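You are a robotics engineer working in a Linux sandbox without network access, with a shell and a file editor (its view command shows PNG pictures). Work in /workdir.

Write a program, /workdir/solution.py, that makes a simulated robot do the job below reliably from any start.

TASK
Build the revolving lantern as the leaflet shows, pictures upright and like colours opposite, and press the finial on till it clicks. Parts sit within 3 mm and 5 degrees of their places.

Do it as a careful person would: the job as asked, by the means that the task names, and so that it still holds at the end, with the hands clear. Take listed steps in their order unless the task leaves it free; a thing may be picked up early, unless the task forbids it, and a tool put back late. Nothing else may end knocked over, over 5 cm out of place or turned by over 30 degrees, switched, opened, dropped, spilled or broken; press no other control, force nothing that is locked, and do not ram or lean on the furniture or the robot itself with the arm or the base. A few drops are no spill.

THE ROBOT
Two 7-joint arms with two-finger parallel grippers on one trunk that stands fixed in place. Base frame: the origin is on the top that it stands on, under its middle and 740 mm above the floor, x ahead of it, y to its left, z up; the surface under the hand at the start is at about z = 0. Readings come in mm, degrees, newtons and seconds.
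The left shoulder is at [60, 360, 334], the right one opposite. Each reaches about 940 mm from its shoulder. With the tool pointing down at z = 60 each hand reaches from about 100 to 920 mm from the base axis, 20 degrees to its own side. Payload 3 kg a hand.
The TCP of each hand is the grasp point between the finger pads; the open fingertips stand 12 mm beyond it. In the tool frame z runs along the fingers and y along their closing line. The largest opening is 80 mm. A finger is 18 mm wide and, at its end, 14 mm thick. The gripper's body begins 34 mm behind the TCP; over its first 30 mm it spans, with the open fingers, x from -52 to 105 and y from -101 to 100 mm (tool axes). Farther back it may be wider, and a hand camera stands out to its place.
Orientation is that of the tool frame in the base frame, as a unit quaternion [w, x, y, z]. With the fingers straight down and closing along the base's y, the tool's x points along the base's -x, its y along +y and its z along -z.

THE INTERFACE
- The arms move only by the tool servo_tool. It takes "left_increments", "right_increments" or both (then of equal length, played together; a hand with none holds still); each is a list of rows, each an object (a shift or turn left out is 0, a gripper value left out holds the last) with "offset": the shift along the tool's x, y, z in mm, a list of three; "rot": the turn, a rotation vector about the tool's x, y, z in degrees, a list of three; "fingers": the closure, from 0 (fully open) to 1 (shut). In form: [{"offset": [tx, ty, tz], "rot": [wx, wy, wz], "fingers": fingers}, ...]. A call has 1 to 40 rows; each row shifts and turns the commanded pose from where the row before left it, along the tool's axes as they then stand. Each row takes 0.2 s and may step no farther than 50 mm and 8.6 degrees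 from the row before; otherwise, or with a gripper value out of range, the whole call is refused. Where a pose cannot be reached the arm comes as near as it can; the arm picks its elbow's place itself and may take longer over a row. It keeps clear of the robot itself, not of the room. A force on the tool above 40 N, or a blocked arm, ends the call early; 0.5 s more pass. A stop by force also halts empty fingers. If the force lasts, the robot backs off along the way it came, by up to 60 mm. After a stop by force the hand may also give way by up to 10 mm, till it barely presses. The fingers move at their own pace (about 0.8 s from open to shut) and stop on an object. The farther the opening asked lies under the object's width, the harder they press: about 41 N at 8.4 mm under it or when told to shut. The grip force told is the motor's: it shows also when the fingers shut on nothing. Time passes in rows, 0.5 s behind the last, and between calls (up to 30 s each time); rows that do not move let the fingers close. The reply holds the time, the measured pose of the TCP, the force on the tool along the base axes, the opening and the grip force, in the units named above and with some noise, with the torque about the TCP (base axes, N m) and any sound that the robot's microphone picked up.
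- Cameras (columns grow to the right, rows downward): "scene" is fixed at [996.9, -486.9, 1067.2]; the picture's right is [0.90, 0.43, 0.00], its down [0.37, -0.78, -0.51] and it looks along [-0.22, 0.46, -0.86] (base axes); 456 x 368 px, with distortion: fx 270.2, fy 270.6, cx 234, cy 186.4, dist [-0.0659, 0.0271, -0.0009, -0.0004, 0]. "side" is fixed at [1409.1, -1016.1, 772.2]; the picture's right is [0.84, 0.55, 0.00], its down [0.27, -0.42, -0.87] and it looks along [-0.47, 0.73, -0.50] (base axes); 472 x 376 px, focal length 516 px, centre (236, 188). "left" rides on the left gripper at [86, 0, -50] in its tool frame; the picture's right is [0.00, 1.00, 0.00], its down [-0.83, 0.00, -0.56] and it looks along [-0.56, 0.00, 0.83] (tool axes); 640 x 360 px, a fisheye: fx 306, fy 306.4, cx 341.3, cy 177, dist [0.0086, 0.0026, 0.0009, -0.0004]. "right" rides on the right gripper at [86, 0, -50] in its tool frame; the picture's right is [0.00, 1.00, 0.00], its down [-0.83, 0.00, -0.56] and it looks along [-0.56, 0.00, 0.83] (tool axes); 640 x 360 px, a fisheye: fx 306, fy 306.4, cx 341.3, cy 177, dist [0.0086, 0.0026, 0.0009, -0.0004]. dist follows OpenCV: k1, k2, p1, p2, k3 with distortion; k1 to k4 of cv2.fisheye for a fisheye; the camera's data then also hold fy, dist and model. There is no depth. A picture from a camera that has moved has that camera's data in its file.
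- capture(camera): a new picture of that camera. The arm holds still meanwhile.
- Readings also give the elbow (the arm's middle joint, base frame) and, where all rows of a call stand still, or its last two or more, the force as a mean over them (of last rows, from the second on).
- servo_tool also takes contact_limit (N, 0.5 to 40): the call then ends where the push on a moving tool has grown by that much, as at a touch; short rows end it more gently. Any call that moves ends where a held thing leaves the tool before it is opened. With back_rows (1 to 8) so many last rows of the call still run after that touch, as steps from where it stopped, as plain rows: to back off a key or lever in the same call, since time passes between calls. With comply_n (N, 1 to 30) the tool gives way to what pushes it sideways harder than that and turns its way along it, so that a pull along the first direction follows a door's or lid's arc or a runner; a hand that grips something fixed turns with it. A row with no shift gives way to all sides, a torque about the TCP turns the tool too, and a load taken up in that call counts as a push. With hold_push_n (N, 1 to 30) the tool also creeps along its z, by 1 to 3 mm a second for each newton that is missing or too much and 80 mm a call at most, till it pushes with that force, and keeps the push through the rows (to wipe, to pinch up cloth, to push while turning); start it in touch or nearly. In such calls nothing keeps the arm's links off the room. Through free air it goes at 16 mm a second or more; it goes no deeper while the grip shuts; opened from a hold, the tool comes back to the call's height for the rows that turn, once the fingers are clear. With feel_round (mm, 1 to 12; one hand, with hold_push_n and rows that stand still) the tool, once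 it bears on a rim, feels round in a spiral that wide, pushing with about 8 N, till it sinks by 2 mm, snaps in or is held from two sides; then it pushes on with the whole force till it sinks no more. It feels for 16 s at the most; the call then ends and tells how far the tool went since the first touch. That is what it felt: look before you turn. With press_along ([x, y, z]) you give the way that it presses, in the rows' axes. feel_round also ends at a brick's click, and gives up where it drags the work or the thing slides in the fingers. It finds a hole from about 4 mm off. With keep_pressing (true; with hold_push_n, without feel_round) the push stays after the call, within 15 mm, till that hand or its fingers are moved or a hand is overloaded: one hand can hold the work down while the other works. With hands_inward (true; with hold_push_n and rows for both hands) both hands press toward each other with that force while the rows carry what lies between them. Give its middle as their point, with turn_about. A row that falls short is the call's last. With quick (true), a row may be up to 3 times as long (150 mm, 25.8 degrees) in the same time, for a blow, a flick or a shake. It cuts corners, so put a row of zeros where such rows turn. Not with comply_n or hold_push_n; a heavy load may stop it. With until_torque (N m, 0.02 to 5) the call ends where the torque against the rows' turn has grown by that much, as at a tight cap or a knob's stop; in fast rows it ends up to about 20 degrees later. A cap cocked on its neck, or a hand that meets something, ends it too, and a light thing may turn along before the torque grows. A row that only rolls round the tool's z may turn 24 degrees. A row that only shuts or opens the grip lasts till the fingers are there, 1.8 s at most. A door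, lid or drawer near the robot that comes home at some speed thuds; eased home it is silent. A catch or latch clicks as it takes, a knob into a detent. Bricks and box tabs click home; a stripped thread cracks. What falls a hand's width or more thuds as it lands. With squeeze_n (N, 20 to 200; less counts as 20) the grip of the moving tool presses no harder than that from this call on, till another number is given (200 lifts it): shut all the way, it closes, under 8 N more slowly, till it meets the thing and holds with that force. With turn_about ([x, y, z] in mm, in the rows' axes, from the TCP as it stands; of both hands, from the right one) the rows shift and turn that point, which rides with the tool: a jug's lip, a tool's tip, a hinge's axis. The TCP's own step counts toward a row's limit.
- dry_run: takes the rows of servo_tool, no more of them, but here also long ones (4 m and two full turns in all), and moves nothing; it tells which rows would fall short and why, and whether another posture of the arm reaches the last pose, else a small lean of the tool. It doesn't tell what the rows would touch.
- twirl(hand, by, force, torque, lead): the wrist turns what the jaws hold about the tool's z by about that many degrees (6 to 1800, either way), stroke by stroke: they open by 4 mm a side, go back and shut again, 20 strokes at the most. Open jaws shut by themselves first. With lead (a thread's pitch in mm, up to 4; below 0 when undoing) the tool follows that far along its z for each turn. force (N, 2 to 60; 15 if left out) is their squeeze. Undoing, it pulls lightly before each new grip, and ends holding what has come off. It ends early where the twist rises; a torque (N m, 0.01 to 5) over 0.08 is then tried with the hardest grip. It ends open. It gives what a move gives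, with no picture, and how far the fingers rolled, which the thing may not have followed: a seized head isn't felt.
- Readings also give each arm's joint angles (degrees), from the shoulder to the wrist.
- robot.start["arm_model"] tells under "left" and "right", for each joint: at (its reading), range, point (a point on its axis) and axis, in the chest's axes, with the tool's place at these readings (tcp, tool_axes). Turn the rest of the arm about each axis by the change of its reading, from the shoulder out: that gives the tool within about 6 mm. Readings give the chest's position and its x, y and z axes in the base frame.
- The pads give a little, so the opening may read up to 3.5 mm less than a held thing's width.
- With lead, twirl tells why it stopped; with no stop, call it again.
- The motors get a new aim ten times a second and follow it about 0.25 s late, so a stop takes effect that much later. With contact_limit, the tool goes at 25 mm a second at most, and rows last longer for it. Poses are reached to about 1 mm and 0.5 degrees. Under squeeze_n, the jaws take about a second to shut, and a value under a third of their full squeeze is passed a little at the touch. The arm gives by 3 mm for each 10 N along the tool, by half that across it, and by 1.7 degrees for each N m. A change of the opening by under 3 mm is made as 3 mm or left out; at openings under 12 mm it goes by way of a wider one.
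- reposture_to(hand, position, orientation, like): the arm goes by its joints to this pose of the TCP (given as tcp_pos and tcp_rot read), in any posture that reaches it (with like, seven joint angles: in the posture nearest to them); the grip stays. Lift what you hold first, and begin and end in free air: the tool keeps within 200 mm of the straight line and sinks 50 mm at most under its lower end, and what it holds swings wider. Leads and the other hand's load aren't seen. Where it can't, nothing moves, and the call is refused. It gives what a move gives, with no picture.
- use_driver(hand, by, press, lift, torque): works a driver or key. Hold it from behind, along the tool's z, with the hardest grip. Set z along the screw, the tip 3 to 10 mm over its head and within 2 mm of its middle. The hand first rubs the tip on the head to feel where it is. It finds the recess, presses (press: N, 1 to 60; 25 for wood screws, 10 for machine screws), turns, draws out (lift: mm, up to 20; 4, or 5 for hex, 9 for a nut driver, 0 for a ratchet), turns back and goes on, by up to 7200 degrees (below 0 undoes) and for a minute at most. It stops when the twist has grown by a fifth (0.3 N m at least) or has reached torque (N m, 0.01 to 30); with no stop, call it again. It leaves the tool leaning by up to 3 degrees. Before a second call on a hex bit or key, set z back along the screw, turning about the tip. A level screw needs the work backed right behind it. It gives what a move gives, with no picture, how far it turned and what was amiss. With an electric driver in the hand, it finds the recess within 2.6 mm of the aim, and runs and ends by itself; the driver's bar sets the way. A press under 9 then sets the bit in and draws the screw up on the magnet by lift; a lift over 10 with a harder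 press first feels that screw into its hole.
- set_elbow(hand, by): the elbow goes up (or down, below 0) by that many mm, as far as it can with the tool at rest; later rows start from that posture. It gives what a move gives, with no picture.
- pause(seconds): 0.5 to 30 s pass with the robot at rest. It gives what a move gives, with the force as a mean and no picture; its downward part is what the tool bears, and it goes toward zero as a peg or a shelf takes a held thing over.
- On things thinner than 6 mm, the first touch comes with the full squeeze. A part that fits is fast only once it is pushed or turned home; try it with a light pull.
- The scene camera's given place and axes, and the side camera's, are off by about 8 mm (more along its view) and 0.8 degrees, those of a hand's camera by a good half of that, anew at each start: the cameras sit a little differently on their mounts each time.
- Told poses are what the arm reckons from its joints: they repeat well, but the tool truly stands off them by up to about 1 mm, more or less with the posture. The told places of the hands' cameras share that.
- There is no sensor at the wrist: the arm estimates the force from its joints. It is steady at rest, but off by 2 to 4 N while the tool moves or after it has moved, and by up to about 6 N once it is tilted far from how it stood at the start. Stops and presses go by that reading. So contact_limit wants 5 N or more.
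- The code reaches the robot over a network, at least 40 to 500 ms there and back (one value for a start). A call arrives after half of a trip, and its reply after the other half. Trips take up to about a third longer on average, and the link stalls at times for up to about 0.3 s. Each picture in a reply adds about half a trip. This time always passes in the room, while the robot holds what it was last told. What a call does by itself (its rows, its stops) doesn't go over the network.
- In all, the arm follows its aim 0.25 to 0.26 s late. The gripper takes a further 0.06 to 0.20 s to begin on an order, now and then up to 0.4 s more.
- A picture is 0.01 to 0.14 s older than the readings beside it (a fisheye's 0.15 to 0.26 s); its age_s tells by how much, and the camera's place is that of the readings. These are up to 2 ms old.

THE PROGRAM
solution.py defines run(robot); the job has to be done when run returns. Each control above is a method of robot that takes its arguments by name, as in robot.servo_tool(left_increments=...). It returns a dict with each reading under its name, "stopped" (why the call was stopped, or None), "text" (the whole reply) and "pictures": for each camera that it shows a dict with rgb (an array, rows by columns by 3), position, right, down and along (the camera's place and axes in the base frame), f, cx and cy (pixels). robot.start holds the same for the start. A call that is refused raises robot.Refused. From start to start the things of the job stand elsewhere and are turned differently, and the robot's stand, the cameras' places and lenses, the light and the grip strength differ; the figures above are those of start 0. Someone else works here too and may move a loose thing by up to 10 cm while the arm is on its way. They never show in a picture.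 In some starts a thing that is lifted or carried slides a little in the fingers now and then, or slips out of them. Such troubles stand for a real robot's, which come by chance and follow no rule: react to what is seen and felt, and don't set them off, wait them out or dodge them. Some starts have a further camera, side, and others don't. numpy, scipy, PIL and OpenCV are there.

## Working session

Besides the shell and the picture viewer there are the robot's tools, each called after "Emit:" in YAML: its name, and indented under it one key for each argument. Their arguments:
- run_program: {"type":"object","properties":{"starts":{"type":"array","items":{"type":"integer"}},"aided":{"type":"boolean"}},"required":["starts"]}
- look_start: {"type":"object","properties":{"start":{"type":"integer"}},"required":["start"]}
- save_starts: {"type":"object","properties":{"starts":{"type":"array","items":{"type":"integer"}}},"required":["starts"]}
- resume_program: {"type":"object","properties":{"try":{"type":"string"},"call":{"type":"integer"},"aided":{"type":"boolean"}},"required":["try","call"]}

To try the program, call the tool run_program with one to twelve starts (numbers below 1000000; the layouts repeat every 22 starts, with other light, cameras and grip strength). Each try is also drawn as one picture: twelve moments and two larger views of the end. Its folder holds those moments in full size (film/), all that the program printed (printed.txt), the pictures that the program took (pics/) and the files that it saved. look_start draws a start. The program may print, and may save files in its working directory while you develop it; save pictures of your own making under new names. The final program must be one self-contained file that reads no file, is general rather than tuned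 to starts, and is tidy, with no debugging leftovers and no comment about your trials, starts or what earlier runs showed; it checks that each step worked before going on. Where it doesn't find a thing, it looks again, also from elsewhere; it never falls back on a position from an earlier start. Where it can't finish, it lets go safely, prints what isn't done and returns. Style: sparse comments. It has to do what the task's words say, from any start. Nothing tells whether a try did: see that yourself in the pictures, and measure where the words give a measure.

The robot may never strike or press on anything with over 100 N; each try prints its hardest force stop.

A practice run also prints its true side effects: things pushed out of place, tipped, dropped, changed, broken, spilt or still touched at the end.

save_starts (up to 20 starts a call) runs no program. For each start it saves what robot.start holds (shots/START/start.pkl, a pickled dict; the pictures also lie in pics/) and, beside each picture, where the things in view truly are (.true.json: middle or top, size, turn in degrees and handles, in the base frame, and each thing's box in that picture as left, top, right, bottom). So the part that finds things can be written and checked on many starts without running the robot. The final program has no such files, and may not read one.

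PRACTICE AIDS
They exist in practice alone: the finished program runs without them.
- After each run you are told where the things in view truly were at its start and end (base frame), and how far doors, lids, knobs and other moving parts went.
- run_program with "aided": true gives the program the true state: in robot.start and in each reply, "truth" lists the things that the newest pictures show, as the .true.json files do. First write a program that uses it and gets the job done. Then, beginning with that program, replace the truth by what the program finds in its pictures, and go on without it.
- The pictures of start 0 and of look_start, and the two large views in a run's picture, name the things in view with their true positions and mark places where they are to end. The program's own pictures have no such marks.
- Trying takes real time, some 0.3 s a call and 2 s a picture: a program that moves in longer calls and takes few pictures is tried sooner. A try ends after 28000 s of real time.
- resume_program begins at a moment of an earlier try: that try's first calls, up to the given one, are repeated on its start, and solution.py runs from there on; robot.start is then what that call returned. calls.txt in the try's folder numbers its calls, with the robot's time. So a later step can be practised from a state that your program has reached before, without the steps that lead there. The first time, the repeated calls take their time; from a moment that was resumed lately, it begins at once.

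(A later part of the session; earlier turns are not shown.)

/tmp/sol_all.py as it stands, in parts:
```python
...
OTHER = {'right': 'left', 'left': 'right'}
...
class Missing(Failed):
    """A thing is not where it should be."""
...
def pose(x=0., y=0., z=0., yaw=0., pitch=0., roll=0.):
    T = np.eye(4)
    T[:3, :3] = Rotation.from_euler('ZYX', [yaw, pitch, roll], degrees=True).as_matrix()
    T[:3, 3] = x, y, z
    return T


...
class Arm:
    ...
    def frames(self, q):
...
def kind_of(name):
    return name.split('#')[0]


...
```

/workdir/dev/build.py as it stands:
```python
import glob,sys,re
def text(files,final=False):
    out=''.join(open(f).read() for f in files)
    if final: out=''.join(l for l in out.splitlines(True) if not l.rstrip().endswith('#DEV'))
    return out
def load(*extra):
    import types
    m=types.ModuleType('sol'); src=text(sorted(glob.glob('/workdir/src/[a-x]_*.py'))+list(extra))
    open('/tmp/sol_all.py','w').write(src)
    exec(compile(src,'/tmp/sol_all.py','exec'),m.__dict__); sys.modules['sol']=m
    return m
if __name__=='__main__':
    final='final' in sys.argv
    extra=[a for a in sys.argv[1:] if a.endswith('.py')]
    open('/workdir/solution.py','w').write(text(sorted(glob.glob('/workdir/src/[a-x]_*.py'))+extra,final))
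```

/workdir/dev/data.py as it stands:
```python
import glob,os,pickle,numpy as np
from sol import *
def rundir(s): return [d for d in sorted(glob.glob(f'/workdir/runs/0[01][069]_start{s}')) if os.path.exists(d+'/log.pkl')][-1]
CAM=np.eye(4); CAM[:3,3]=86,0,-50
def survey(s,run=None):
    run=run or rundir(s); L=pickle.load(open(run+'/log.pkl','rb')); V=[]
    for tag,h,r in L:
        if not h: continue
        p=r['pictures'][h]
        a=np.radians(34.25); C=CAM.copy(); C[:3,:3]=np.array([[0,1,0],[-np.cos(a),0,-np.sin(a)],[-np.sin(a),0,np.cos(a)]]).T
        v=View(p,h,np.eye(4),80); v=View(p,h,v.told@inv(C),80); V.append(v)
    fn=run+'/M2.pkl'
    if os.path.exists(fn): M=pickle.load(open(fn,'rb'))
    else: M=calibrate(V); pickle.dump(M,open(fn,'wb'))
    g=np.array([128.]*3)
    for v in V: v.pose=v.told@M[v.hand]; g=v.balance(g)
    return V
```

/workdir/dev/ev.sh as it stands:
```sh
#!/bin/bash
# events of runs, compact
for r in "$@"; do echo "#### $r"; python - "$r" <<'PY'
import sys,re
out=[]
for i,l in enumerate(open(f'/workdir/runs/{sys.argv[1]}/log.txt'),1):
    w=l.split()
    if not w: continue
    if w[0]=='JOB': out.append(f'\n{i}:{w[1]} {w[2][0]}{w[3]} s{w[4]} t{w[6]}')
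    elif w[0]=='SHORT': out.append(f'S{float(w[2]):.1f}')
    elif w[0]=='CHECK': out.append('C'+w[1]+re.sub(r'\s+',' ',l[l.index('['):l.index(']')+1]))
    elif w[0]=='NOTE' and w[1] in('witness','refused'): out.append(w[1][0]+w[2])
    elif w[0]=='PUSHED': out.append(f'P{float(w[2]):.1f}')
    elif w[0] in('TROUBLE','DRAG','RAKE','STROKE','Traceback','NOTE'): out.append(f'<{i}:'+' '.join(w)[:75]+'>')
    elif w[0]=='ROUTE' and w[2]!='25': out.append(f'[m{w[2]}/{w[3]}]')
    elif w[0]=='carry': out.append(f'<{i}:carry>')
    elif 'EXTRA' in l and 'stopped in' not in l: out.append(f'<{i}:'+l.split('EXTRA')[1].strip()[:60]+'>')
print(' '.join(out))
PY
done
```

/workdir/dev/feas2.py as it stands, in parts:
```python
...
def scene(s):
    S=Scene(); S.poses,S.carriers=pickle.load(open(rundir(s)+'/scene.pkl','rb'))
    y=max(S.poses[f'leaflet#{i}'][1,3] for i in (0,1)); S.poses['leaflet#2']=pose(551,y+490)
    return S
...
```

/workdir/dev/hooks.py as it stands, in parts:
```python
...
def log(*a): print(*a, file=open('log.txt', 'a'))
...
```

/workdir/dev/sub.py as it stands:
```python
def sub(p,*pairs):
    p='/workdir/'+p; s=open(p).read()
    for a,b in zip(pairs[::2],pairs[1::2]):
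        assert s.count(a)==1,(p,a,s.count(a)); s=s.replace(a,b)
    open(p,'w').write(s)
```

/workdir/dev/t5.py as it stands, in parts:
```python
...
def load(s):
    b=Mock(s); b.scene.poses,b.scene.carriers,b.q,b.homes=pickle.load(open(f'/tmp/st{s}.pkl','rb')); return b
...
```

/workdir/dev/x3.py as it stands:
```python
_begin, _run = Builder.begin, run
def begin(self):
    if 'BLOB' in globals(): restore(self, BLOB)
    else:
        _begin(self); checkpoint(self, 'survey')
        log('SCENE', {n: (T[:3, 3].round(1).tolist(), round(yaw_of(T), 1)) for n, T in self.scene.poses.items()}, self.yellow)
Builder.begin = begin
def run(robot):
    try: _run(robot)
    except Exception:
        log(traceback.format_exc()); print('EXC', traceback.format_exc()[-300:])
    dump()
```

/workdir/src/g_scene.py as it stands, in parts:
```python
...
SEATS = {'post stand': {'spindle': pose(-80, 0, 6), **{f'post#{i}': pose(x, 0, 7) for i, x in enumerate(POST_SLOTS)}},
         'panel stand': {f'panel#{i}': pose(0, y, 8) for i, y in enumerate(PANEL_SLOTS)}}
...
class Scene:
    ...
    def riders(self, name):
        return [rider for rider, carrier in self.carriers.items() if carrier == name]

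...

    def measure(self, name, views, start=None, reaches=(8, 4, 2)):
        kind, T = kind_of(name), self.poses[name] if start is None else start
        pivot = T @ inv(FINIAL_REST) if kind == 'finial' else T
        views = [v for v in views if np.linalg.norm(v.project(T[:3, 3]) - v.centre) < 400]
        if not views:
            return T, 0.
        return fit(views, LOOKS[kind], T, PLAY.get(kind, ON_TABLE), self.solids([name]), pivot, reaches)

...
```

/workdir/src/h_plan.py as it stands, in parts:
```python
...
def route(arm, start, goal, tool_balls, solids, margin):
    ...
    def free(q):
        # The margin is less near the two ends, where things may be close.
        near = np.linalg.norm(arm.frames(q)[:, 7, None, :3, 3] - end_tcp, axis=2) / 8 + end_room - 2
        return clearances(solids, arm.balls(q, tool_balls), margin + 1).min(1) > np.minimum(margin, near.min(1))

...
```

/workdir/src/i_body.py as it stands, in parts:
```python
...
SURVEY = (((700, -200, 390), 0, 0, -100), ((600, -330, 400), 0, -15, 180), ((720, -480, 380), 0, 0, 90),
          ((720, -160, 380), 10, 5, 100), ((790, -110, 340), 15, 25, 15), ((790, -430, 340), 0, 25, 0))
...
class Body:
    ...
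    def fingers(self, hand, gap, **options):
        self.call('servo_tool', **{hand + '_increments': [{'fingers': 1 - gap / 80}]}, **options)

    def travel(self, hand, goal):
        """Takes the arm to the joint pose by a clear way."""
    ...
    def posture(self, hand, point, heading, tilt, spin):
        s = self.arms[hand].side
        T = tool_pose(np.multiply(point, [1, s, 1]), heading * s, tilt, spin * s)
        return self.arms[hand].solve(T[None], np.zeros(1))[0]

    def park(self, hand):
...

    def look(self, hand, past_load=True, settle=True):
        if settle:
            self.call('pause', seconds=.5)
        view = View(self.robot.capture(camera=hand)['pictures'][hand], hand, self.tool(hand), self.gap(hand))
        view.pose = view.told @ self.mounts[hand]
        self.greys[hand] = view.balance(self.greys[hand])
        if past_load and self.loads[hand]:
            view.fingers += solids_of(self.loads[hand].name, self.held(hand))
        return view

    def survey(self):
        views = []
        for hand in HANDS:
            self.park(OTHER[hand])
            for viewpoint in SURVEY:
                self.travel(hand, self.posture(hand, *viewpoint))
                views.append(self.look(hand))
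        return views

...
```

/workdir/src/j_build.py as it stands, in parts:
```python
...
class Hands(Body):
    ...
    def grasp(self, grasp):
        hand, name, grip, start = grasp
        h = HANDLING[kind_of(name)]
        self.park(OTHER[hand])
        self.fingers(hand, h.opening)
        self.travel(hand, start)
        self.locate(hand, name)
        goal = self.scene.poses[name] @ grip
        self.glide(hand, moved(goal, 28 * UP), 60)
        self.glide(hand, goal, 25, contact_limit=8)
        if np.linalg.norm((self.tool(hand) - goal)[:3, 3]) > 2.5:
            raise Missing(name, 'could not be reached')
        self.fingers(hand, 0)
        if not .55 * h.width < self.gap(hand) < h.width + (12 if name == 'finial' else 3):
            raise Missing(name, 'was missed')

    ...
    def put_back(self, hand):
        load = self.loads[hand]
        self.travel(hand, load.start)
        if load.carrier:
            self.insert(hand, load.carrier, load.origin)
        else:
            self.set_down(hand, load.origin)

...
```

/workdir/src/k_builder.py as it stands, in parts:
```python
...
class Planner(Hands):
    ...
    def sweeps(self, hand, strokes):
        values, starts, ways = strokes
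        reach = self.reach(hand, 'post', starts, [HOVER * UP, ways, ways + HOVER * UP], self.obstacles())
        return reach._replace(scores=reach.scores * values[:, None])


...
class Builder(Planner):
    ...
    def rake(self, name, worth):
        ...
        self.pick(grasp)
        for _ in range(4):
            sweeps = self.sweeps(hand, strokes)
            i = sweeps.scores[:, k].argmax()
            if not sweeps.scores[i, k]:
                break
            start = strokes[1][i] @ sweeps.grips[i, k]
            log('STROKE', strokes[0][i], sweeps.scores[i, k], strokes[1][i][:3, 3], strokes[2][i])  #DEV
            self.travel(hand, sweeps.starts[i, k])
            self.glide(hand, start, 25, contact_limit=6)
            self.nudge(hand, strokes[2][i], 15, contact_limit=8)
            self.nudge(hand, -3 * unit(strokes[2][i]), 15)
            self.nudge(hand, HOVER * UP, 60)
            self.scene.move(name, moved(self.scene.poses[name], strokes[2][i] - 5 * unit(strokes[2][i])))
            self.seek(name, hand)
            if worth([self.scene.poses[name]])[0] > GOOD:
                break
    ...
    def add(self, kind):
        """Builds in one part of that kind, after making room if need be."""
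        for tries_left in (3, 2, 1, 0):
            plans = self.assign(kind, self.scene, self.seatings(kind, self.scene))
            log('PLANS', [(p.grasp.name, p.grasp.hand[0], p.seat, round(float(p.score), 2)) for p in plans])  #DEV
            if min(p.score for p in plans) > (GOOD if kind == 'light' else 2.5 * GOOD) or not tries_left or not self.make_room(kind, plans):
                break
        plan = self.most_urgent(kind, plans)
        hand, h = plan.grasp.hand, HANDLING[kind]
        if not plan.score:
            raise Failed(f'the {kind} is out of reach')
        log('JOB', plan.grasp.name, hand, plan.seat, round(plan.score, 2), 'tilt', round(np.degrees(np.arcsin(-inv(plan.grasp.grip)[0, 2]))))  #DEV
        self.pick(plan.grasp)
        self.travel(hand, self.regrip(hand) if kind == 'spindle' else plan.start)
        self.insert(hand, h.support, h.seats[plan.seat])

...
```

```bash
cd /workdir/dev; python - <<'E'
from sub import sub
sub('src/h_plan.py',
"""        near = np.linalg.norm(arm.frames(q)[:, 7, None, :3, 3] - end_tcp, axis=2) / 8 + end_room - 2
""","""        away = np.linalg.norm(arm.frames(q)[:, 7, None, :3, 3] - end_tcp, axis=2)
        near = np.minimum(away / 8 + np.maximum(end_room, 0), away / 2 + end_room) - 2
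""")
sub('src/i_body.py',
"""    def look(self, hand, past_load""","""    def approach(self, hand, goal):
        \"\"\"Travels once the other arm is out of the way.\"\"\"
        self.park(OTHER[hand])
        self.travel(hand, goal)

    def look(self, hand, past_load""",
"""            self.park(OTHER[hand])
            for viewpoint in SURVEY:
                self.travel(hand, self.posture(hand, *viewpoint))
""","""            for viewpoint in SURVEY:
                self.approach(hand, self.posture(hand, *viewpoint))
""")
sub('src/j_build.py',
"""        self.park(OTHER[hand])
        self.fingers(hand, h.opening)
        self.travel(hand, start)
""","""        self.fingers(hand, h.opening)
        self.approach(hand, start)
""",
"""            raise Missing(name, 'could not be reached')
""","""            if kind_of(name) == 'panel':
                # A finger that has landed on a leaning neighbour tips it aside.
                self.fingers(hand, h.opening + 14)
            raise Missing(name, 'could not be reached')
""",
"""        self.travel(hand, load.start)
        if load.carrier""","""        self.approach(hand, load.start)
        if load.carrier""",
"""            self.park(OTHER[hand])
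            self.travel(hand, q)
            views.append""","""            self.approach(hand, q)
            views.append""")
sub('src/k_builder.py',
"""            self.travel(hand, sweeps.starts[i, k])""","""            self.approach(hand, sweeps.starts[i, k])""",
"""        for tries_left in (3, 2, 1, 0):
""","""        for tries_left in (3, 2, 1, 0):
            self.scene.straighten()
""")
sub('src/g_scene.py',
"""    def measure(self, name, views""","""    def straighten(self):
        \"\"\"Parts lean loosely in their stands; for planning they count as upright.\"\"\"
        for stand, seats in SEATS.items():
            self.poses.update({name: self.poses[stand] @ seats[name] for name in self.riders(stand)})

    def measure(self, name, views""")
E
cd ..; grep -n -E "fit .* (post|lantern) v" runs/026_start44/log.txt | awk '{print $4,$5,$7,$(NF-2),$NF}' | sed -n '1,400p' | grep -E "^post" | awk '{printf "%s/%s/%s ",$2,$3,$4}' | fold -w 200 | head -20; bash dev/ev.sh 026_start44 | cut -c1-260
```

```text
v[12]/0.84/79.2 v[16,/share/79.4 v[16,/share/79.4 v[16,/share/79.4 v[16,/share/79.4 v[16,/share/79.4 v[16,/share/79.4 v[16,/share/79.4 v[16,/share/79.4 v[16,/share/79.4 v[16,/share/79.4 v[16,/share/79
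.4 v[18,/share/78.9 v[18,/share/78.9 v[18,/share/78.9 v[18,/share/78.9 v[18,/share/78.9 v[18,/share/78.9 v[18,/share/78.9 v[18,/share/78.9 v[18,/share/78.9 v[18,/share/78.9 v[18,/share/78.9 v[20,/shar
e/78.9 v[20,/share/78.9 v[20,/share/78.9 v[20,/share/78.9 v[20,/share/78.9 v[20,/share/78.9 v[20,/share/78.9 v[20,/share/78.9 v[20,/share/78.9 v[20,/share/78.9 v[20,/share/78.9 v[22,/share/78.7 v[22,/
share/73.6 v[22,/share/78.2 v[22,/share/77.9 v[22,/share/77.9 v[53]/0.00/79.1 v[54,/share/-103.6 v[54,/share/-103.6 v[54,/share/-103.6 v[54,/share/-103.6 v[54,/share/-103.6 v[54,/share/-103.6 v[54,/sh
are/-103.6 v[54,/share/-103.6 v[54,/share/-103.6 v[54,/share/-103.6 v[54,/share/-103.6 v[56,/share/-103.6 v[56,/share/-103.6 v[56,/share/-103.6 v[56,/share/-103.6 v[56,/share/-103.6 v[56,/share/-103.6
 v[56,/share/-103.6 v[56,/share/-103.6 v[56,/share/-103.6 v[56,/share/-103.6 v[56,/share/-103.6 v[58,/share/-103.6 v[58,/share/-103.6 v[58,/share/-103.6 v[58,/share/-103.6 v[58,/share/-103.6 v[58,/sha
re/-103.6 v[58,/share/-103.6 v[58,/share/-103.6 v[58,/share/-103.6 v[58,/share/-103.6 v[58,/share/-103.6 v[60,/share/-103.8 v[60,/share/-104.1 v[60,/share/-104.2 v[60,/share/-104.8 v[60,/share/-105.5 
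v[62]/0.00/79.4 v[63,/share/-14.0 v[63,/share/-14.0 v[63,/share/-14.0 v[63,/share/-14.0 v[63,/share/-14.0 v[63,/share/-14.0 v[63,/share/-14.0 v[63,/share/-14.0 v[63,/share/-14.0 v[63,/share/-14.0 v[63
,/share/-14.0 v[65,/share/-13.9 v[65,/share/-13.9 v[65,/share/-13.9 v[65,/share/-13.9 v[65,/share/-13.9 v[65,/share/-13.9 v[65,/share/-13.9 v[65,/share/-13.9 v[65,/share/-13.9 v[65,/share/-13.9 v[65,/
share/-13.9 v[67,/share/-13.6 v[67,/share/-13.6 v[67,/share/-13.6 v[67,/share/-13.6 v[67,/share/-13.6 v[67,/share/-13.6 v[67,/share/-13.6 v[67,/share/-13.6 v[67,/share/-13.6 v[67,/share/-13.6 v[67,/sh
are/-13.6 v[69,/share/-13.7 v[69,/share/-13.4 v[69,/share/-13.4 v[69,/share/-14.1 v[69,/share/-12.5 v[71]/0.91/79.3 v[72,/share/-13.7 v[72,/share/-13.7 v[72,/share/-13.7 v[72,/share/-13.7 v[72,/share/
-13.7 v[72,/share/-13.7 v[72,/share/-13.7 v[72,/share/-13.7 v[72,/share/-13.7 v[72,/share/-13.7 v[72,/share/-13.7 v[74,/share/-13.7 v[74,/share/-13.7 v[74,/share/-13.7 v[74,/share/-13.7 v[74,/share/-1
3.7 v[74,/share/-13.7 v[74,/share/-13.7 v[74,/share/-13.7 v[74,/share/-13.7 v[74,/share/-13.7 v[74,/share/-13.7 v[76,/share/-13.7 v[76,/share/-13.7 v[76,/share/-13.7 v[76,/share/-13.7 v[76,/share/-13.
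7 v[76,/share/-13.7 v[76,/share/-13.7 v[76,/share/-13.7 v[76,/share/-13.7 v[76,/share/-13.7 v[76,/share/-13.7 v[78,/share/-13.9 v[78,/share/-13.7 v[78,/share/-13.8 v[78,/share/-13.8 v[78,/share/-13.9 
v[80]/0.92/79.3 v[81,/share/76.4 v[81,/share/76.4 v[81,/share/76.4 v[81,/share/76.4 v[81,/share/76.4 v[81,/share/76.4 v[81,/share/76.4 v[81,/share/76.4 v[81,/share/76.4 v[81,/share/76.4 v[81,/share/76
.4 v[83,/share/76.4 v[83,/share/76.4 v[83,/share/76.4 v[83,/share/76.4 v[83,/share/76.4 v[83,/share/76.4 v[83,/share/76.4 v[83,/share/76.4 v[83,/share/76.4 v[83,/share/76.4 v[83,/share/76.4 v[85,/shar
e/76.4 v[85,/share/76.4 v[85,/share/76.4 v[85,/share/76.4 v[85,/share/76.4 v[85,/share/76.4 v[85,/share/76.4 v[85,/share/76.4 v[85,/share/76.4 v[85,/share/76.4 v[85,/share/76.4 v[87,/share/76.3 v[87,/
share/76.4 v[87,/share/76.2 v[87,/share/76.3 v[87,/share/76.7 #### 026_start44
<46:NOTE posture [ 6. 0. -6. -0. 0. 0. -0.]> <76:RAKE finial 0.08161350741486834 ('right', 'post#0') 1> <97:STROKE 0.3040657445524999 0.24018293415266817 [ 935.01 -167.03 2.5 ] [-38.6> w0.39 S0.1 C0.81[-0.09 0.39 0.58] <204:carry> 
234:light l0 s0.58 t30 w0.37 S-1.0 C0.77[ 0.06 -0.25 0.01] 
335:spindle l0 s0.8 t-10 w0.71 S0.6 C0.81[ 0.65 -0.4 0.24] 
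435:drum l0 s0.96 t0 w0.79 S1.0 C0.74[ 0.01 -0.93 0.67] 
527:post#2 l0 s0.82 t0 [m12/4] w0.27 S0.6 C0.88[-0.18 0.11 0.25] 
629:post#0 l1 s0.89 t10 w0.41 S-0.0 C0.84[-0. -0.21 0.34] 
731:post#3 l3 s0.95 t0 w0.57 S0.7 C0.9[-0.15 0.24 0.52] 
833:post#1 l2 s0.95 t-5 w0.55 S0.4 C0.86[ 0.07 -0.22 0.25] <933:DRAG panel stand panel#1 left [39. 7. 0.] 0.047 0.0 0.95> 
993:panel#2 l1 s0.31 t-25 w0.52 S0.3 C0.58[-0.21 -0.66 0.03] 
1107:panel#0 l3 s0.31 t-20 <1141:{'left hand out of reach, approached as far as the arm can':> <1142:{'left hand out of reach, approached as far as the arm can':> <1143:TROUBLE the panel could not be reached> 
1222:panel#3 l0 s0.82 t-5 w0.32 S0.3 C0.74[ 0.02 0.12 -0.09] <1334:DRAG panel stand panel#1 left [-55. -9. -0.] 0.331 0.001 0.87> 
1395:panel#0 l3 s0.62 t20 w0.33 S-0.0 C0.62[ 0.14 0.41 -0.33] 
1506:panel#1 l2 s0.88 t5 w0.54 S-0.1 C0.76[ 0.48 0.38 -0.18] 
1619:frame r0 s0.93 t0 w0.23 S-0.1 C0.85[-0.03 0.32 -0.16] 
1713:roof r0 s0.97 t0 w0.28 S0.6 C0.66[-0.36 0.6 0.4 ] 
1809:finial r0 s0.73 t65 w0.27 S1.2 <1890:{'heard': 'snap'}> <1891:NOTE press 9.1 True> C0.39[-0.89 -0.16 0.18] <1911:NOTE posture [-10. 0. 10. 0. -0. 0. 0.]>
```

```bash
cd /workdir; cat > dev/x6.py <<'E'


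class Spy:
    def __init__(self, robot): self._r, self._last = robot, {}
    def __getattr__(self, k):
        a = getattr(self._r, k)
        if k != 'capture': return a
        def f(**kw):
            r = a(**kw); t = r.get('truth') or []
            base = [x for x in t if x['name'] == 'lantern base']
            if base:
                b = base[0]; c = np.array(b['centre'], float); out = []
                for x in t:
                    d = pose(yaw=-b['yaw'])[:3, :3] @ (np.array(x['centre']) - c)
                    if 'post' in x['name'] and np.hypot(*d[:2]) < 85 and x['centre'][2] < 80:
                        out.append((int(d[0] > 0) * 2 + int(d[1] > 0), f"{(x['yaw'] - b['yaw'] + 45) % 90 - 45:+.0f}/{x.get('tilt', 0)}"))
                s = f"base {b['centre'][:2]} {b['yaw']} " + ' '.join(f'{i}:{y}' for i, y in sorted(out))
                if s != self._last: log('TRUTH', s); self._last = s
            return r
        return f
_run6 = run
def run(robot): _run6(Spy(robot))
E
sleep 240; cat /tmp/mockall.txt | cut -c1-330
```

```text
(no output)
```

```bash
sleep 150; cat /tmp/a.txt /tmp/b.txt | sort -n -s | sed -E 's/ w[.0-9]+//g' | cut -c1-420; pgrep -f mock.py
```

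```text
0 ok (7, 'NOTE deep [ 0.  0.') 37s <RAKE finial 0.07> <STROKE 0.21 [-38.64 -10.35 0. ]> <carry> lil30:.56 spl-15:.79 drl0:.96 pol0:.85 [m25/6] pol10:.89 [m25/4] [m25/4] pol0:.95 [m25/5] [m25/4] pol-5:.95 <DRAG panel stand panel#1 left [39. 7. 0.] 0.041 0.0 0.95> <DRAG base post#2 right [39. 9. 0.] 0.269 0.064 0.96> pal15:.61 pal0:.73 pal10:.88 pal-10:.8 frr0:.95 ror0:.97 fir65:.77
1 ok (7, 'NOTE deep [ 0.  0.') 54s lir10:.89 spl-15:.81 drl20:.9 <DRAG post stand post#0 left [18. -0. -0.] 0.379 0.002 0.91> pol20:.83 pol35:.63 pol0:.9 [m25/5] pol-5:.96 <DRAG base post#1 left [-34. 22. 0.] 0.248 0.005 0.99> pal30:.5 pal-5:.82 pal5:.89 pal0:.92 <carry> <carry> frr20:.86 [m25/4] ror0:.95 <carry> <carry> [m25/4] [m25/4] fir65:.85
2 ok (14, 'ROUTE left 25 1') 32s lir-30:.57 spr30:.77 drl30:.5 <DRAG post stand post#0 right [ 38. -13. -0.] 0.237 0.0 0.75> por35:.66 pol5:.84 pol5:.9 [m25/4] pol-20:.77 pal20:.79 [m25/4] pal15:.86 [m25/4] pal0:.86 [m25/4] pal-5:.9 frr0:.94 ror0:.98 <carry> fir65:.79
3 ok (9, 'ROUTE left 25 1') 42s lir10:.89 spr25:.84 drl-10:.58 <DRAG post stand post#0 left [36. 2. 0.] 0.508 0.0 0.9> pol5:.96 [m25/4] pol5:.95 pol0:.96 pol5:.95 <DRAG panel stand panel#2 left [-32. 0. -0.] 0.268 0.001 0.98> pal0:.54 [m25/4] pal-10:.65 [m25/4] pal0:.92 pal0:.89 frr0:.93 ror-10:.86 <carry> <carry> <carry> fir65:.7 [m25/4]
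4 ok (15, 'ROUTE left 25 3') 38s lir20:.71 spr30:.83 drl40:.74 pol10:.9 [m25/7] pol5:.86 [m25/4] [m25/4] pol5:.76 [m25/4] pol-5:.88 <DRAG panel stand panel#1 left [32. 4. 0.] 0.083 0.0 0.95> <DRAG base post#3 left [18. -3. 0.] 0.312 0.112 0.97> pal15:.58 pal10:.73 [m25/4] pal0:.93 pal-5:.88 frr0:.93 ror0:.97 <carry> <carry> fir65:.65
5 ok (14, 'ROUTE left 25 2') 25s <carry> lil-20:.52 spr30:.83 drl-10:.66 pol-5:.91 por30:.8 pol-5:.88 pol5:.92 pal30:.67 pal20:.74 pal0:.91 pal0:.91 frr0:.95 ror0:.96 fir70:.7
6 ok (6, 'NOTE deep [ 0.  0.') 36s lil-40:.21 spl-15:.82 drl0:.86 <DRAG post stand post#0 left [18. 0. 0.] 0.622 0.0 0.86> pol5:.95 pol5:.93 pol0:.93 [m25/4] pol5:.94 [m25/4] pal5:.64 [m25/4] [m25/4] pal5:.66 pal0:.89 pal0:.92 frr0:.91 ror0:.96 [m25/4] <carry> <carry> fil65:.79
7 ok (11, 'ROUTE left 25 4') 49s <RAKE light 0.04> <STROKE 0.12 [-42.43 42.43 0. ]> [m25/4] lil-20:.39 [m25/4] spr30:.84 drr40:.58 <DRAG post stand post#0 right [36. -1. 0.] 0.095 0.0 0.2> por30:.82 pol0:.75 pol10:.51 [m25/4] pol5:.9 <DRAG panel stand panel#2 left [-16. 1. 0.] 0.354 0.001 0.97> [m25/4] pal-5:.55 pal15:.81 [m25/5] pal0:.92 pal0:.92 frr0:.94 ror0:.93 <carry> <carry> fir65:.77
8 ok (6, 'NOTE deep [ 0.  0.') 48s <carry> <carry> lil0:.94 spl-20:.77 drl20:.89 <DRAG post stand post#0 left [ 15. -37. 0.] 0.0 0.0 0.37> pol10:.89 [m25/4] pol20:.78 pol5:.52 [m25/4] pol5:.8 <DRAG panel stand panel#2 left [-40. -2. 0.] 0.056 0.0 0.96> pal0:.58 pal-5:.77 [m25/4] pal0:.91 pal0:.89 frr0:.94 ror-10:.9 fil65:.8
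9 ok (16, 'ROUTE left 25 2') 45s <RAKE finial 0.15> <STROKE 0.29 [-38.64 -10.35 0. ]> <carry> <RAKE light 0.13> <STROKE 0.18 [-57.5 99.59 0. ]> [m25/4] lil30:.69 spr30:.83 drl40:.62 <DRAG post stand post#0 left [36. 6. 0.] 0.341 0.0 0.86> pol10:.8 [m12/3] pol-10:.91 pol0:.91 pol0:.96 <DRAG panel stand panel#1 left [40. 3. 0.] 0.22 0.001 0.95> pal0:.51 pal20:.72 pal-5:.92 pal5:.9 frr0:.89 ror0:.97 <carry> <carry> [m25
10 ok (5, 'ROUTE right 25 2') 35s lil0:.62 spr25:.84 drl10:.87 <DRAG post stand post#0 left [36. -4. 0.] 0.601 0.0 0.64> pol5:.92 pol0:.94 [m25/4] pol-5:.93 pol-5:.96 [m25/4] <DRAG panel stand panel#2 left [-16. -3. -0.] 0.35 0.001 0.96> pal-10:.52 pal-5:.81 pal0:.9 [m25/4] pal0:.92 frr0:.94 ror0:.98 <carry> <carry> fir65:.86
11 ok (6, 'NOTE deep [ 0.  0.') 44s <RAKE light 0.21> <STROKE 0.28 -6.47 -24.15 0. ]> lil-30:.39 [m25/4] spl-15:.82 drl-20:.7 pol5:.96 [m12/4] pol-10:.88 pol0:.93 pol5:.96 <DRAG panel stand panel#1 left [24. -0. -0.] 0.353 0.001 0.95> pal-5:.67 pal10:.8 pal20:.89 pal0:.93 frr0:.96 ror0:.94 <carry> <carry> [m4/3] [m25/4] fir65:.86
12 ok (15, 'ROUTE left 25 1') 35s lil-10:.73 [m25/4] spr30:.81 drl20:.87 <DRAG post stand post#0 left [18. 2. -0.] 0.686 0.001 0.94> pol5:.94 [m25/4] pol5:.94 [m25/4] pol5:.96 pol0:.98 [m25/4] <DRAG panel stand panel#1 left [23. -6. -0.] 0.509 0.001 0.96> pal-10:.85 pal15:.86 pal0:.92 pal0:.92 frr0:.94 ror0:.97 <carry> fil65:.59 [m25/4] [m25/4]
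13 ok (4, 'ROUTE left 25 2') 30s lil-10:.15 spr30:.84 drl30:.76 <DRAG post stand post#0 right [ 37. -16. -0.] 0.432 0.0 0.74> pol-5:.88 pol5:.86 [m25/4] pol5:.86 [m25/4] pol5:.92 <DRAG panel stand panel#1 left [ 30. -11. 0.] 0.534 0.001 0.9> pal-10:.9 pal15:.86 [m25/4] pal0:.92 pal5:.89 frr0:.92 ror10:.9 fir70:.66
14 ok (13, 'ROUTE left 25 2') 43s <carry> <RAKE light 0.04> <STROKE 0.08 [-57.5 -99.59 0. ]> lil-30:.35 [m25/4] [m25/4] spr25:.84 drl20:.59 <DRAG post stand post#0 left [ 20. -35. 0.] 0.284 0.0 0.83> pol5:.82 [m12/4] por25:.73 pol15:.79 pol-5:.96 <DRAG panel stand panel#1 left [40. -3. 0.] 0.004 0.0 0.96> <DRAG base post#1 left [-36. 2. 0.] 0.236 0.006 0.98> pal30:.66 pal0:.69 pal15:.81 pal0:.9 frr0:.88 ror0:.98 <car
15 ok (11, 'ROUTE left 25 3') 33s lil-20:.16 spr25:.84 drl30:.76 <DRAG post stand post#0 left [36. 1. 0.] 0.539 0.0 0.9> pol5:.94 [m12/3] pol0:.96 por35:.77 pol5:.94 pal-10:.49 [m25/4] pal25:.67 [m25/4] pal10:.81 pal0:.96 frr0:.91 ror10:.93 <carry> <carry> fir65:.79
16 ok (7, 'NOTE deep [ 0.  0.') 27s lil-10:.56 [m25/4] spl-15:.81 drl40:.73 <DRAG post stand post#0 left [35. 7. -0.] 0.417 0.0 0.76> [m25/5] pol-10:.86 pol0:.9 [m25/4] pol0:.93 [m25/4] [m25/4] pol5:.97 <DRAG panel stand panel#1 left [24. 4. -0.] 0.33 0.001 0.97> pal5:.63 pal5:.7 pal5:.89 pal0:.92 frr0:.95 ror0:.98 fir70:.59
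17 ok (6, 'NOTE deep [ 0.  0.') 32s <carry> <carry> lil-30:.26 [m25/4] spl-15:.84 drl-20:.64 [m12/3] pol0:.95 [m25/4] pol5:.95 [m25/4] pol0:.96 [m25/4] pol0:.97 <DRAG panel stand panel#1 left [32. -2. 0.] 0.388 0.001 0.98> pal-10:.66 pal15:.85 pal0:.92 pal0:.89 frr0:.95 ror0:.97 <carry> <carry> [m25/4] fir65:.81
18 ok (6, 'NOTE deep [ 0.  0.') 28s <RAKE light 0.22> <STROKE 0.31 [-24.15 6.47 0. ]> lil-20:.51 [m25/4] spl-15:.84 drl40:.53 <DRAG post stand post#0 left [18. 4. 0.] 0.56 0.001 0.96> pol0:.91 [m25/4] pol10:.86 pol-5:.91 [m25/4] pol0:.97 <DRAG panel stand panel#1 left [15. -5. -0.] 0.56 0.076 0.97> pal-10:.74 pal0:.9 pal0:.91 pal5:.95 frr0:.95 ror0:.93 <carry> fil65:.77
19 ok (6, 'ROUTE right 25 1') 38s <RAKE finial 0.02> <STROKE 0.04 [-42.43 -42.43 0. ]> [m25/4] <carry> <RAKE light 0.04> <STROKE 0.07 [-12.5 -21.65 0. ]> [m25/4] lil-40:.11 spl-15:.79 drl10:.96 <DRAG post stand post#0 left [18. -0. 0.] 0.475 0.0 0.83> pol5:.92 pol-10:.88 pol0:.91 pol-20:.63 <DRAG panel stand panel#1 left [16. -2. 0.] 0.215 0.0 0.97> pal30:.46 pal20:.6 pal0:.91 pal0:.92 frr30:.7 rol10:.91 [m25/4] fir6
20 ok (10, 'ROUTE left 25 2') 43s <RAKE light 0.09> <STROKE 0.15 [-42.43 42.43 0. ]> lir-30:.36 spr25:.8 drl30:.58 pol-10:.84 pol-5:.9 pol20:.79 pol0:.97 <DRAG panel stand panel#1 left [31. 6. 0.] 0.218 0.001 0.96> pal25:.62 [m25/4] pal-5:.69 pal10:.69 pal0:.95 frr0:.95 ror10:.95 <carry> [m25/4] [m25/4] <carry> <carry> [m25/4] [m25/4] fir65:.83
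21 ok (12, 'ROUTE left 25 2') 40s <RAKE finial 0.00> lil-30:.4 <RAKE finial 0.09> <STROKE 0.12 [-42.5 73.61 0. ]> <carry> spr25:.8 [m25/4] <RAKE drum 0.23> <STROKE 0.38 [-6.47 24.15 0. ]> drl20:.61 <DRAG post stand post#0 left [18. -2. -0.] 0.494 0.0 0.79> pol5:.94 [m12/3] pol20:.78 pol0:.92 pol-5:.96 <DRAG panel stand panel#1 left [24. -2. 0.] 0.398 0.001 0.97> pal20:.66 pal15:.82 pal0:.91 [m25/4] pal0:.91 frr0:.94 
```

```bash
cd /workdir; python dev/build.py dev/hooks.py dev/x3.py dev/x6.py
```

```text
(no output)
```

Emit:
run_program:
  starts: [45,52,55,36,42,41]
  aided: true

```text
start 45: the program ran to its end; ended at 825 s after 568 calls; force stops 0; side effects: none; picture: runs/047_start45/film.png
truly, at the start (base frame, mm): lantern base middle [765.0, -9.0, 11.0], turned 83.0 degrees; lantern light middle [638.0, 83.0, 9.0], turned 44.0 degrees; spindle middle [732.0, 145.0, 47.0], turned 89.0 degrees; paper drum middle [841.0, 147.0, 36.0], turned -82.0 degrees; grooved post middle [733.0, 185.0, 73.0], turned 89.0 degrees; grooved post middle [734.0, 225.0, 73.0], turned 89.0 degrees; grooved post middle [735.0, 265.0, 73.0], turned 89.0 degrees; grooved post middle [736.0, 305.0, 73.0], turned 89.0 degrees; yellow lantern panel middle [852.0, 419.0, 63.0], turned 105.0 degrees; pink lantern panel middle [820.0, 410.0, 63.0], turned 105.0 degrees; yellow lantern panel middle [783.0, 400.0, 63.0], turned 105.0 degrees; pink lantern panel middle [746.0, 391.0, 63.0], turned 105.0 degrees; top frame middle [812.0, -425.0, 14.0], turned -26.0 degrees; lantern roof middle [737.0, -217.0, 31.0], turned 97.0 degrees; finial middle [629.0, -47.0, 9.0], turned -27.0 degrees; lantern leaflet middle [539.0, -380.0, 133.0], turned 89.0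 degrees
truly, at the end (base frame, mm): lantern base middle [725.0, 6.0, 11.0], turned 76.0 degrees; lantern light middle [725.0, 5.0, 27.0], turned 16.0 degrees; spindle middle [725.0, 5.0, 65.0], turned -35.0 degrees; paper drum middle [725.0, 5.0, 87.0], turned -76.0 degrees; grooved post middle [764.0, -59.0, 73.0], turned -16.0 degrees; grooved post middle [686.0, 70.0, 73.0], turned 72.0 degrees; grooved post middle [661.0, -33.0, 73.0], turned -13.0 degrees; grooved post middle [789.0, 44.0, 73.0], turned 166.0 degrees; yellow lantern panel middle [776.0, -7.0, 73.0], turned 76.0 degrees; pink lantern panel middle [738.0, 56.0, 73.0], turned 166.0 degrees; yellow lantern panel middle [673.0, 18.0, 73.0], turned 76.0 degrees; pink lantern panel middle [712.0, -45.0, 73.0], turned -14.0 degrees; top frame middle [725.0, 6.0, 134.0], turned -14.0 degrees; lantern roof middle [726.0, 5.0, 163.0], turned 76.0 degrees; finial middle [629.0, -47.0, 9.0], turned -27.0 degrees; lantern leaflet middle [539.0, -380.0, 133.0], turned 89.0 degrees
Not finished, since the finial is out of reach. Not built in: finial.

start 52: the program ran to its end; ended at 1209 s after 664 calls; force stops 0; side effects: none; picture: runs/047_start52/film.png
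truly, at the start (base frame, mm): lantern base middle [622.0, 99.0, 11.0], turned -119.0 degrees; lantern light middle [808.0, 253.0, 9.0], turned 117.0 degrees; spindle middle [706.0, 237.0, 47.0], turned 86.0 degrees; paper drum middle [837.0, 93.0, 36.0], turned -167.0 degrees; grooved post middle [709.0, 277.0, 73.0], turned 86.0 degrees; grooved post middle [712.0, 317.0, 73.0], turned 86.0 degrees; grooved post middle [715.0, 357.0, 73.0], turned 86.0 degrees; grooved post middle [718.0, 397.0, 73.0], turned 86.0 degrees; yellow lantern panel middle [897.0, 400.0, 63.0], turned 92.0 degrees; pink lantern panel middle [863.0, 398.0, 63.0], turned 92.0 degrees; yellow lantern panel middle [825.0, 397.0, 63.0], turned 92.0 degrees; pink lantern panel middle [787.0, 395.0, 63.0], turned 92.0 degrees; top frame middle [779.0, -351.0, 14.0], turned 159.0 degrees; lantern roof middle [796.0, -88.0, 31.0], turned 95.0 degrees; finial middle [749.0, 46.0, 9.0], turned 131.0 degrees; xylophone leaflet middle [559.0, 480.0, 133.0], turned -90.0 degrees
truly, at the end (base frame, mm): lantern base middle [623.0, 99.0, 11.0], turned -119.0 degrees; lantern light middle [623.0, 98.0, 27.0], turned 74.0 degrees; spindle middle [623.0, 98.0, 65.0], turned -103.0 degrees; paper drum middle [623.0, 98.0, 87.0], turned 137.0 degrees; grooved post middle [551.0, 77.0, 73.0], turned 61.0 degrees; grooved post middle [695.0, 120.0, 73.0], turned 61.0 degrees; grooved post middle [602.0, 170.0, 73.0], turned 63.0 degrees; grooved post middle [644.0, 26.0, 73.0], turned -31.0 degrees; yellow lantern panel middle [598.0, 52.0, 73.0], turned -28.0 degrees; pink lantern panel middle [670.0, 73.0, 73.0], turned 61.0 degrees; yellow lantern panel middle [649.0, 145.0, 73.0], turned -28.0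 degrees; pink lantern panel middle [577.0, 123.0, 73.0], turned 61.0 degrees; top frame middle [623.0, 98.0, 134.0], turned -119.0 degrees; lantern roof middle [623.0, 98.0, 163.0], turned 151.0 degrees; finial middle [623.0, 98.0, 201.0], turned 46.0 degrees; xylophone leaflet middle [559.0, 480.0, 133.0], turned -90.0 degrees
The lantern is built.

start 55: the program ran to its end; ended at 1266 s after 850 calls; force stops 3, the hardest at 44 N; side effects: none; picture: runs/047_start55/film.png
truly, at the start (base frame, mm): lantern base middle [700.0, -3.0, 11.0], turned 83.0 degrees; lantern light middle [890.0, 178.0, 9.0], turned -149.0 degrees; spindle middle [780.0, 156.0, 47.0], turned 99.0 degrees; paper drum middle [882.0, 291.0, 36.0], turned 148.0 degrees; grooved post middle [774.0, 196.0, 73.0], turned 99.0 degrees; grooved post middle [768.0, 235.0, 73.0], turned 99.0 degrees; grooved post middle [762.0, 275.0, 73.0], turned 99.0 degrees; grooved post middle [756.0, 314.0, 73.0], turned 99.0 degrees; yellow lantern panel middle [831.0, 402.0, 63.0], turned 90.0 degrees; pink lantern panel middle [797.0, 402.0, 63.0], turned 90.0 degrees; yellow lantern panel middle [759.0, 403.0, 63.0], turned 90.0 degrees; pink lantern panel middle [721.0, 403.0, 63.0], turned 90.0 degrees; top frame middle [795.0, -473.0, 13.0], turned 22.0 degrees; lantern roof middle [748.0, -184.0, 31.0], turned 91.0 degrees; finial middle [572.0, 96.0, 9.0], turned -172.0 degrees; lantern leaflet middle [551.0, -315.0, 133.0], turned 88.0 degrees
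truly, at the end (base frame, mm): lantern base middle [702.0, -3.0, 11.0], turned 82.0 degrees; lantern light middle [703.0, -3.0, 27.0], turned -122.0 degrees; spindle middle [702.0, -3.0, 65.0], turned 173.0 degrees; paper drum middle [703.0, -3.0, 87.0], turned -113.0 degrees; grooved post middle [747.0, -63.0, 73.0], turned -8.0 degrees; grooved post middle [642.0, -49.0, 73.0], turned 82.0 degrees; grooved post middle [657.0, 56.0, 73.0], turned 82.0 degrees; grooved post middle [762.0, 42.0, 73.0], turned -8.0 degrees; yellow lantern panel middle [710.0, 49.0, 73.0], turned -8.0 degrees; pink lantern panel middle [649.0, 3.0, 73.0], turned 82.0 degrees; yellow lantern panel middle [695.0, -56.0, 73.0], turned -8.0 degrees; pink lantern panel middle [755.0, -11.0, 73.0], turned 82.0 degrees; top frame middle [702.0, -4.0, 134.0], turned 82.0 degrees; lantern roof middle [703.0, -4.0, 163.0], turned 82.0 degrees; finial middle [791.0, -176.0, 9.0], turned -175.0 degrees; xylophone leaflet middle [559.0, 380.0, 133.0], turned -90.0 degrees
Not finished, since the finial is not where it was. Not built in: finial.

start 36: the program ran to its end; ended at 1414 s after 825 calls; force stops 0; side effects: none; picture: runs/047_start36/film.png
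truly, at the start (base frame, mm): lantern base middle [738.0, -70.0, 11.0], turned -3.0 degrees; lantern light middle [899.0, 125.0, 9.0], turned -176.0 degrees; spindle middle [735.0, 72.0, 47.0], turned 94.0 degrees; paper drum middle [891.0, 211.0, 36.0], turned 44.0 degrees; grooved post middle [732.0, 112.0, 73.0], turned 94.0 degrees; grooved post middle [729.0, 152.0, 73.0], turned 94.0 degrees; grooved post middle [727.0, 192.0, 73.0], turned 94.0 degrees; grooved post middle [724.0, 232.0, 73.0], turned 94.0 degrees; yellow lantern panel middle [813.0, 330.0, 63.0], turned 85.0 degrees; pink lantern panel middle [779.0, 333.0, 63.0], turned 85.0 degrees; yellow lantern panel middle [742.0, 336.0, 63.0], turned 85.0 degrees; pink lantern panel middle [704.0, 339.0, 63.0], turned 85.0 degrees; top frame middle [797.0, -463.0, 14.0], turned 86.0 degrees; lantern roof middle [801.0, -244.0, 31.0], turned 81.0 degrees; finial middle [880.0, -140.0, 9.0], turned -35.0 degrees; xylophone leaflet middle [559.0, 330.0, 133.0], turned -90.0 degrees
truly, at the end (base frame, mm): lantern base middle [698.0, -56.0, 11.0], turned -10.0 degrees; lantern light middle [697.0, -56.0, 27.0], turned 86.0 degrees; spindle middle [697.0, -56.0, 65.0], turned 20.0 degrees; paper drum middle [697.0, -56.0, 87.0], turned -44.0 degrees; grooved post middle [741.0, -117.0, 73.0], turned 80.0 degrees; grooved post middle [759.0, -13.0, 73.0], turned -100.0 degrees; grooved post middle [655.0, 5.0, 73.0], turned -13.0 degrees; grooved post middle [636.0, -99.0, 73.0], turned -10.0 degrees; yellow lantern panel middle [708.0, -5.0, 73.0], turned 170.0 degrees; pink lantern panel middle [645.0, -46.0, 73.0], turned -100.0 degrees; yellow lantern panel middle [689.0, -109.0, 73.0], turned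 170.0 degrees; pink lantern panel middle [750.0, -66.0, 73.0], turned 80.0 degrees; top frame middle [698.0, -56.0, 134.0], turned -100.0 degrees; lantern roof middle [699.0, -56.0, 163.0], turned 80.0 degrees; finial middle [699.0, -56.0, 201.0], turned -85.0 degrees; lantern leaflet middle [557.0, -431.0, 133.0], turned 95.0 degrees
The lantern is built.

start 42: the program ran to its end; ended at 955 s after 652 calls; force stops 0; side effects: none; picture: runs/047_start42/film.png
truly, at the start (base frame, mm): lantern base middle [737.0, 15.0, 11.0], turned 89.0 degrees; lantern light middle [878.0, -51.0, 9.0], turned -69.0 degrees; spindle middle [708.0, 139.0, 47.0], turned 66.0 degrees; paper drum middle [887.0, 97.0, 36.0], turned 122.0 degrees; grooved post middle [725.0, 176.0, 73.0], turned 66.0 degrees; grooved post middle [741.0, 212.0, 73.0], turned 66.0 degrees; grooved post middle [757.0, 249.0, 73.0], turned 66.0 degrees; grooved post middle [773.0, 285.0, 73.0], turned 66.0 degrees; yellow lantern panel middle [817.0, 433.0, 63.0], turned 101.0 degrees; pink lantern panel middle [784.0, 427.0, 63.0], turned 101.0 degrees; yellow lantern panel middle [747.0, 420.0, 63.0], turned 101.0 degrees; pink lantern panel middle [709.0, 413.0, 63.0], turned 101.0 degrees; top frame middle [841.0, -395.0, 14.0], turned 1.0 degrees; lantern roof middle [753.0, -187.0, 31.0], turned -85.0 degrees; finial middle [888.0, 223.0, 9.0], turned -118.0 degrees; beater middle [405.0, -194.0, 63.0], turned -90.0 degrees
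truly, at the end (base frame, mm): lantern base middle [737.0, 15.0, 11.0], turned 89.0 degrees; lantern light middle [737.0, 15.0, 27.0], turned -128.0 degrees; paper drum middle [737.0, 14.0, 87.0], turned 33.0 degrees; grooved post middle [791.0, 68.0, 73.0], turned 90.0 degrees; grooved post middle [683.0, -37.0, 73.0], turned 85.0 degrees; grooved post middle [685.0, 69.0, 73.0], turned 89.0 degrees; grooved post middle [790.0, -38.0, 73.0], turned 178.0 degrees; yellow lantern panel middle [684.0, 16.0, 73.0], turned -90.0 degrees; pink lantern panel middle [737.0, 68.0, 73.0], turned -1.0 degrees; yellow lantern panel middle [791.0, 14.0, 73.0], turned 90.0 degrees; pink lantern panel middle [737.0, -38.0, 73.0], turned 0.0 degrees; top frame middle [737.0, 15.0, 134.0], turned -1.0 degrees; lantern roof middle [737.0, 15.0, 163.0], turned -90.0 degrees; finial middle [923.0, 166.0, 9.0], turned 131.0 degrees; xylophone leaflet middle [559.0, 380.0, 133.0], turned -90.0 degrees; lantern leaflet middle [547.0, -370.0, 133.0], turned 87.0 degrees
Not finished, since the finial is out of reach. Not built in: finial.

start 41: the program ran to its end; ended at 1353 s after 897 calls; force stops 2, the hardest at 42 N; side effects: none; picture: runs/047_start41/film.png
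truly, at the start (base frame, mm): lantern base middle [794.0, 111.0, 11.0], turned 94.0 degrees; lantern light middle [918.0, 142.0, 9.0], turned 132.0 degrees; spindle middle [726.0, 223.0, 47.0], turned 90.0 degrees; paper drum middle [855.0, 261.0, 36.0], turned -66.0 degrees; grooved post middle [726.0, 263.0, 73.0], turned 90.0 degrees; grooved post middle [727.0, 303.0, 73.0], turned 90.0 degrees; grooved post middle [727.0, 343.0, 73.0], turned 90.0 degrees; grooved post middle [727.0, 383.0, 73.0], turned 90.0 degrees; yellow lantern panel middle [839.0, 493.0, 63.0], turned 85.0 degrees; pink lantern panel middle [805.0, 496.0, 63.0], turned 85.0 degrees; yellow lantern panel middle [767.0, 499.0, 63.0], turned 85.0 degrees; pink lantern panel middle [730.0, 503.0, 63.0], turned 85.0 degrees; top frame middle [849.0, -279.0, 14.0], turned 7.0 degrees; lantern roof middle [558.0, 139.0, 31.0], turned 76.0 degrees; finial middle [872.0, -45.0, 9.0], turned -98.0 degrees; lantern leaflet middle [595.0, -250.0, 133.0], turned 86.0 degrees
truly, at the end (base frame, mm): lantern base middle [793.0, 110.0, 11.0], turned 93.0 degrees; lantern light middle [794.0, 110.0, 27.0], turned 56.0 degrees; paper drum middle [794.0, 110.0, 87.0], turned -126.0 degrees; grooved post middle [849.0, 60.0, 73.0], turned 6.0 degrees; grooved post middle [738.0, 160.0, 73.0], turned 93.0 degrees; grooved post middle [844.0, 166.0, 73.0], turned -87.0 degrees; grooved post middle [743.0, 54.0, 73.0], turned 93.0 degrees; yellow lantern panel middle [797.0, 56.0, 73.0], turned 3.0 degrees; pink lantern panel middle [740.0, 107.0, 73.0], turned 93.0 degrees; yellow lantern panel middle [792.0, 162.0, 73.0], turned -177.0 degrees; pink lantern panel middle [846.0, 113.0, 73.0], turned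 93.0 degrees; top frame middle [794.0, 110.0, 134.0], turned 3.0 degrees; lantern roof middle [795.0, 111.0, 163.0], turned 93.0 degrees; finial middle [795.0, 110.0, 202.0], turned -132.0 degrees; xylophone leaflet middle [559.0, 480.0, 133.0], turned -90.0 degrees; lantern leaflet middle [595.0, -250.0, 133.0], turned 86.0 degrees
The lantern is built.
```

```bash
cd /workdir; for s in 45 55 42; do bash dev/ev.sh 047_start$s | sed -E 's/ w0?[.0-9]+//g; s/C([.0-9]+)\[[^]]*\]/C\1/g; s/<[0-9]+:NOTE (helper|deep|onward|posture)[^>]*>//g' | awk '/finial|TROUBLE|carry|####|RAKE|slid/' | cut -c1-1500; done
```

```text
#### 047_start45
1237:panel#1 l3 s0.92 t0 S0.2 C0.79 <1352:RAKE finial 0 None None> 
1354:frame r0 s0.85 t20  S0.1 C0.84 <1450:RAKE finial 0 None None> 
1452:roof r0 s0.97 t0 S0.2 C0.6 <1549:TROUBLE the finial is out of reach> <1553:TROUBLE the finial is out of reach> <1557:TROUBLE the finial is out of reach> <1561:TROUBLE the finial is out of reach> <1565:TROUBLE the finial is out of reach> <1569:TROUBLE the finial is out of reach>
#### 047_start55
 <77:RAKE light 0.20787749326876664 ('left', 'post#0') 15> <96:STROKE 0.322246562490752 0.2936318559185013 [898.56 209.49 2.5 ] [-10.35 -3> S0.2 C0.55 
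1558:roof r0 s0.97 t0 S1.0 C0.63 <1657:carry> <1658:carry> <1663:TROUBLE the right arm finds no clear way> <1667:carry> <1668:carry> <1670:TROUBLE the right arm finds no clear way> <1674:carry> <1675:carry> <1712:carry> <1713:carry> 
1748:finial r0 s0.59 t70 <1763:{'heard': 'thud'}>  <1765:TROUBLE the finial slipped out of the fingers> <1790:carry> 
1817:finial r0 s0.61 t65 <1856:NOTE slid [ 3.3 -1. 2.9]> S3.8 <1897:NOTE press 9.1 False> <1899:NOTE press 15.9 False> <1901:NOTE press 22.8 False> <1903:NOTE press 29.7 False> <1905:NOTE press 36.6 False> S3.2 <1929:NOTE press 10.8 False> <1931:NOTE press 15.6 False> <1933:NOTE press 25.2 False> <1935:NOTE press 29.1 False> <1937:NOTE press 35.9 False> <1939:TROUBLE the finial does not go into its place> 
1954:finial r0 s0.44 t65  S6.1 S5.8 <2076:NOTE slid [-0.4 3.1 0.5]> S5.8 <2079:NOTE press 10.9 False> <2081:NOTE press 16.5 False> <2083:NOTE press 21.5 False> <2085:NOTE press 19.5 False> <2087:NOTE press 22.8 False> <2089:NOTE press 27.9 False> <2091:NOTE press 30.8 False> <2093:NOTE press 36.1 False> <2115:NOTE slid [-0.4 3. 6.4]> S6.4 S5.6 <2140:NOTE press 9.4 False> <2142:NOTE press 12.9 False> <2144:NOTE press 18.3 False> <2146:NOTE press 23.8 False> <2148:NOTE press 29.8 False> <2150:NOTE press 34.8 False> <2152:TROUBLE the finial does not go into its place> 
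2169:finial r0 s0.36 t65 <2177:TROUBLE the finial is not where it was>
#### 047_start42
 <77:RAKE light 0.08529718804076986 ('right', 'post#0') 0> <98:STROKE 0.2105503925154763 0.15683879455128566 [903.31 -74.07 2.5 ] [-42.43 > S-0.0 C0.84 
1130:panel#0 l1 s0.67 t10 <1159:TROUBLE the panel has been shifted> 
1605:roof r0 s0.95 t10  S0.2 C0.62 <1708:carry> <1723:TROUBLE the finial was missed> <1754:TROUBLE the finial is out of reach> <1758:TROUBLE the finial is out of reach> <1762:TROUBLE the finial is out of reach> <1766:TROUBLE the finial is out of reach> <1770:TROUBLE the finial is out of reach>
```

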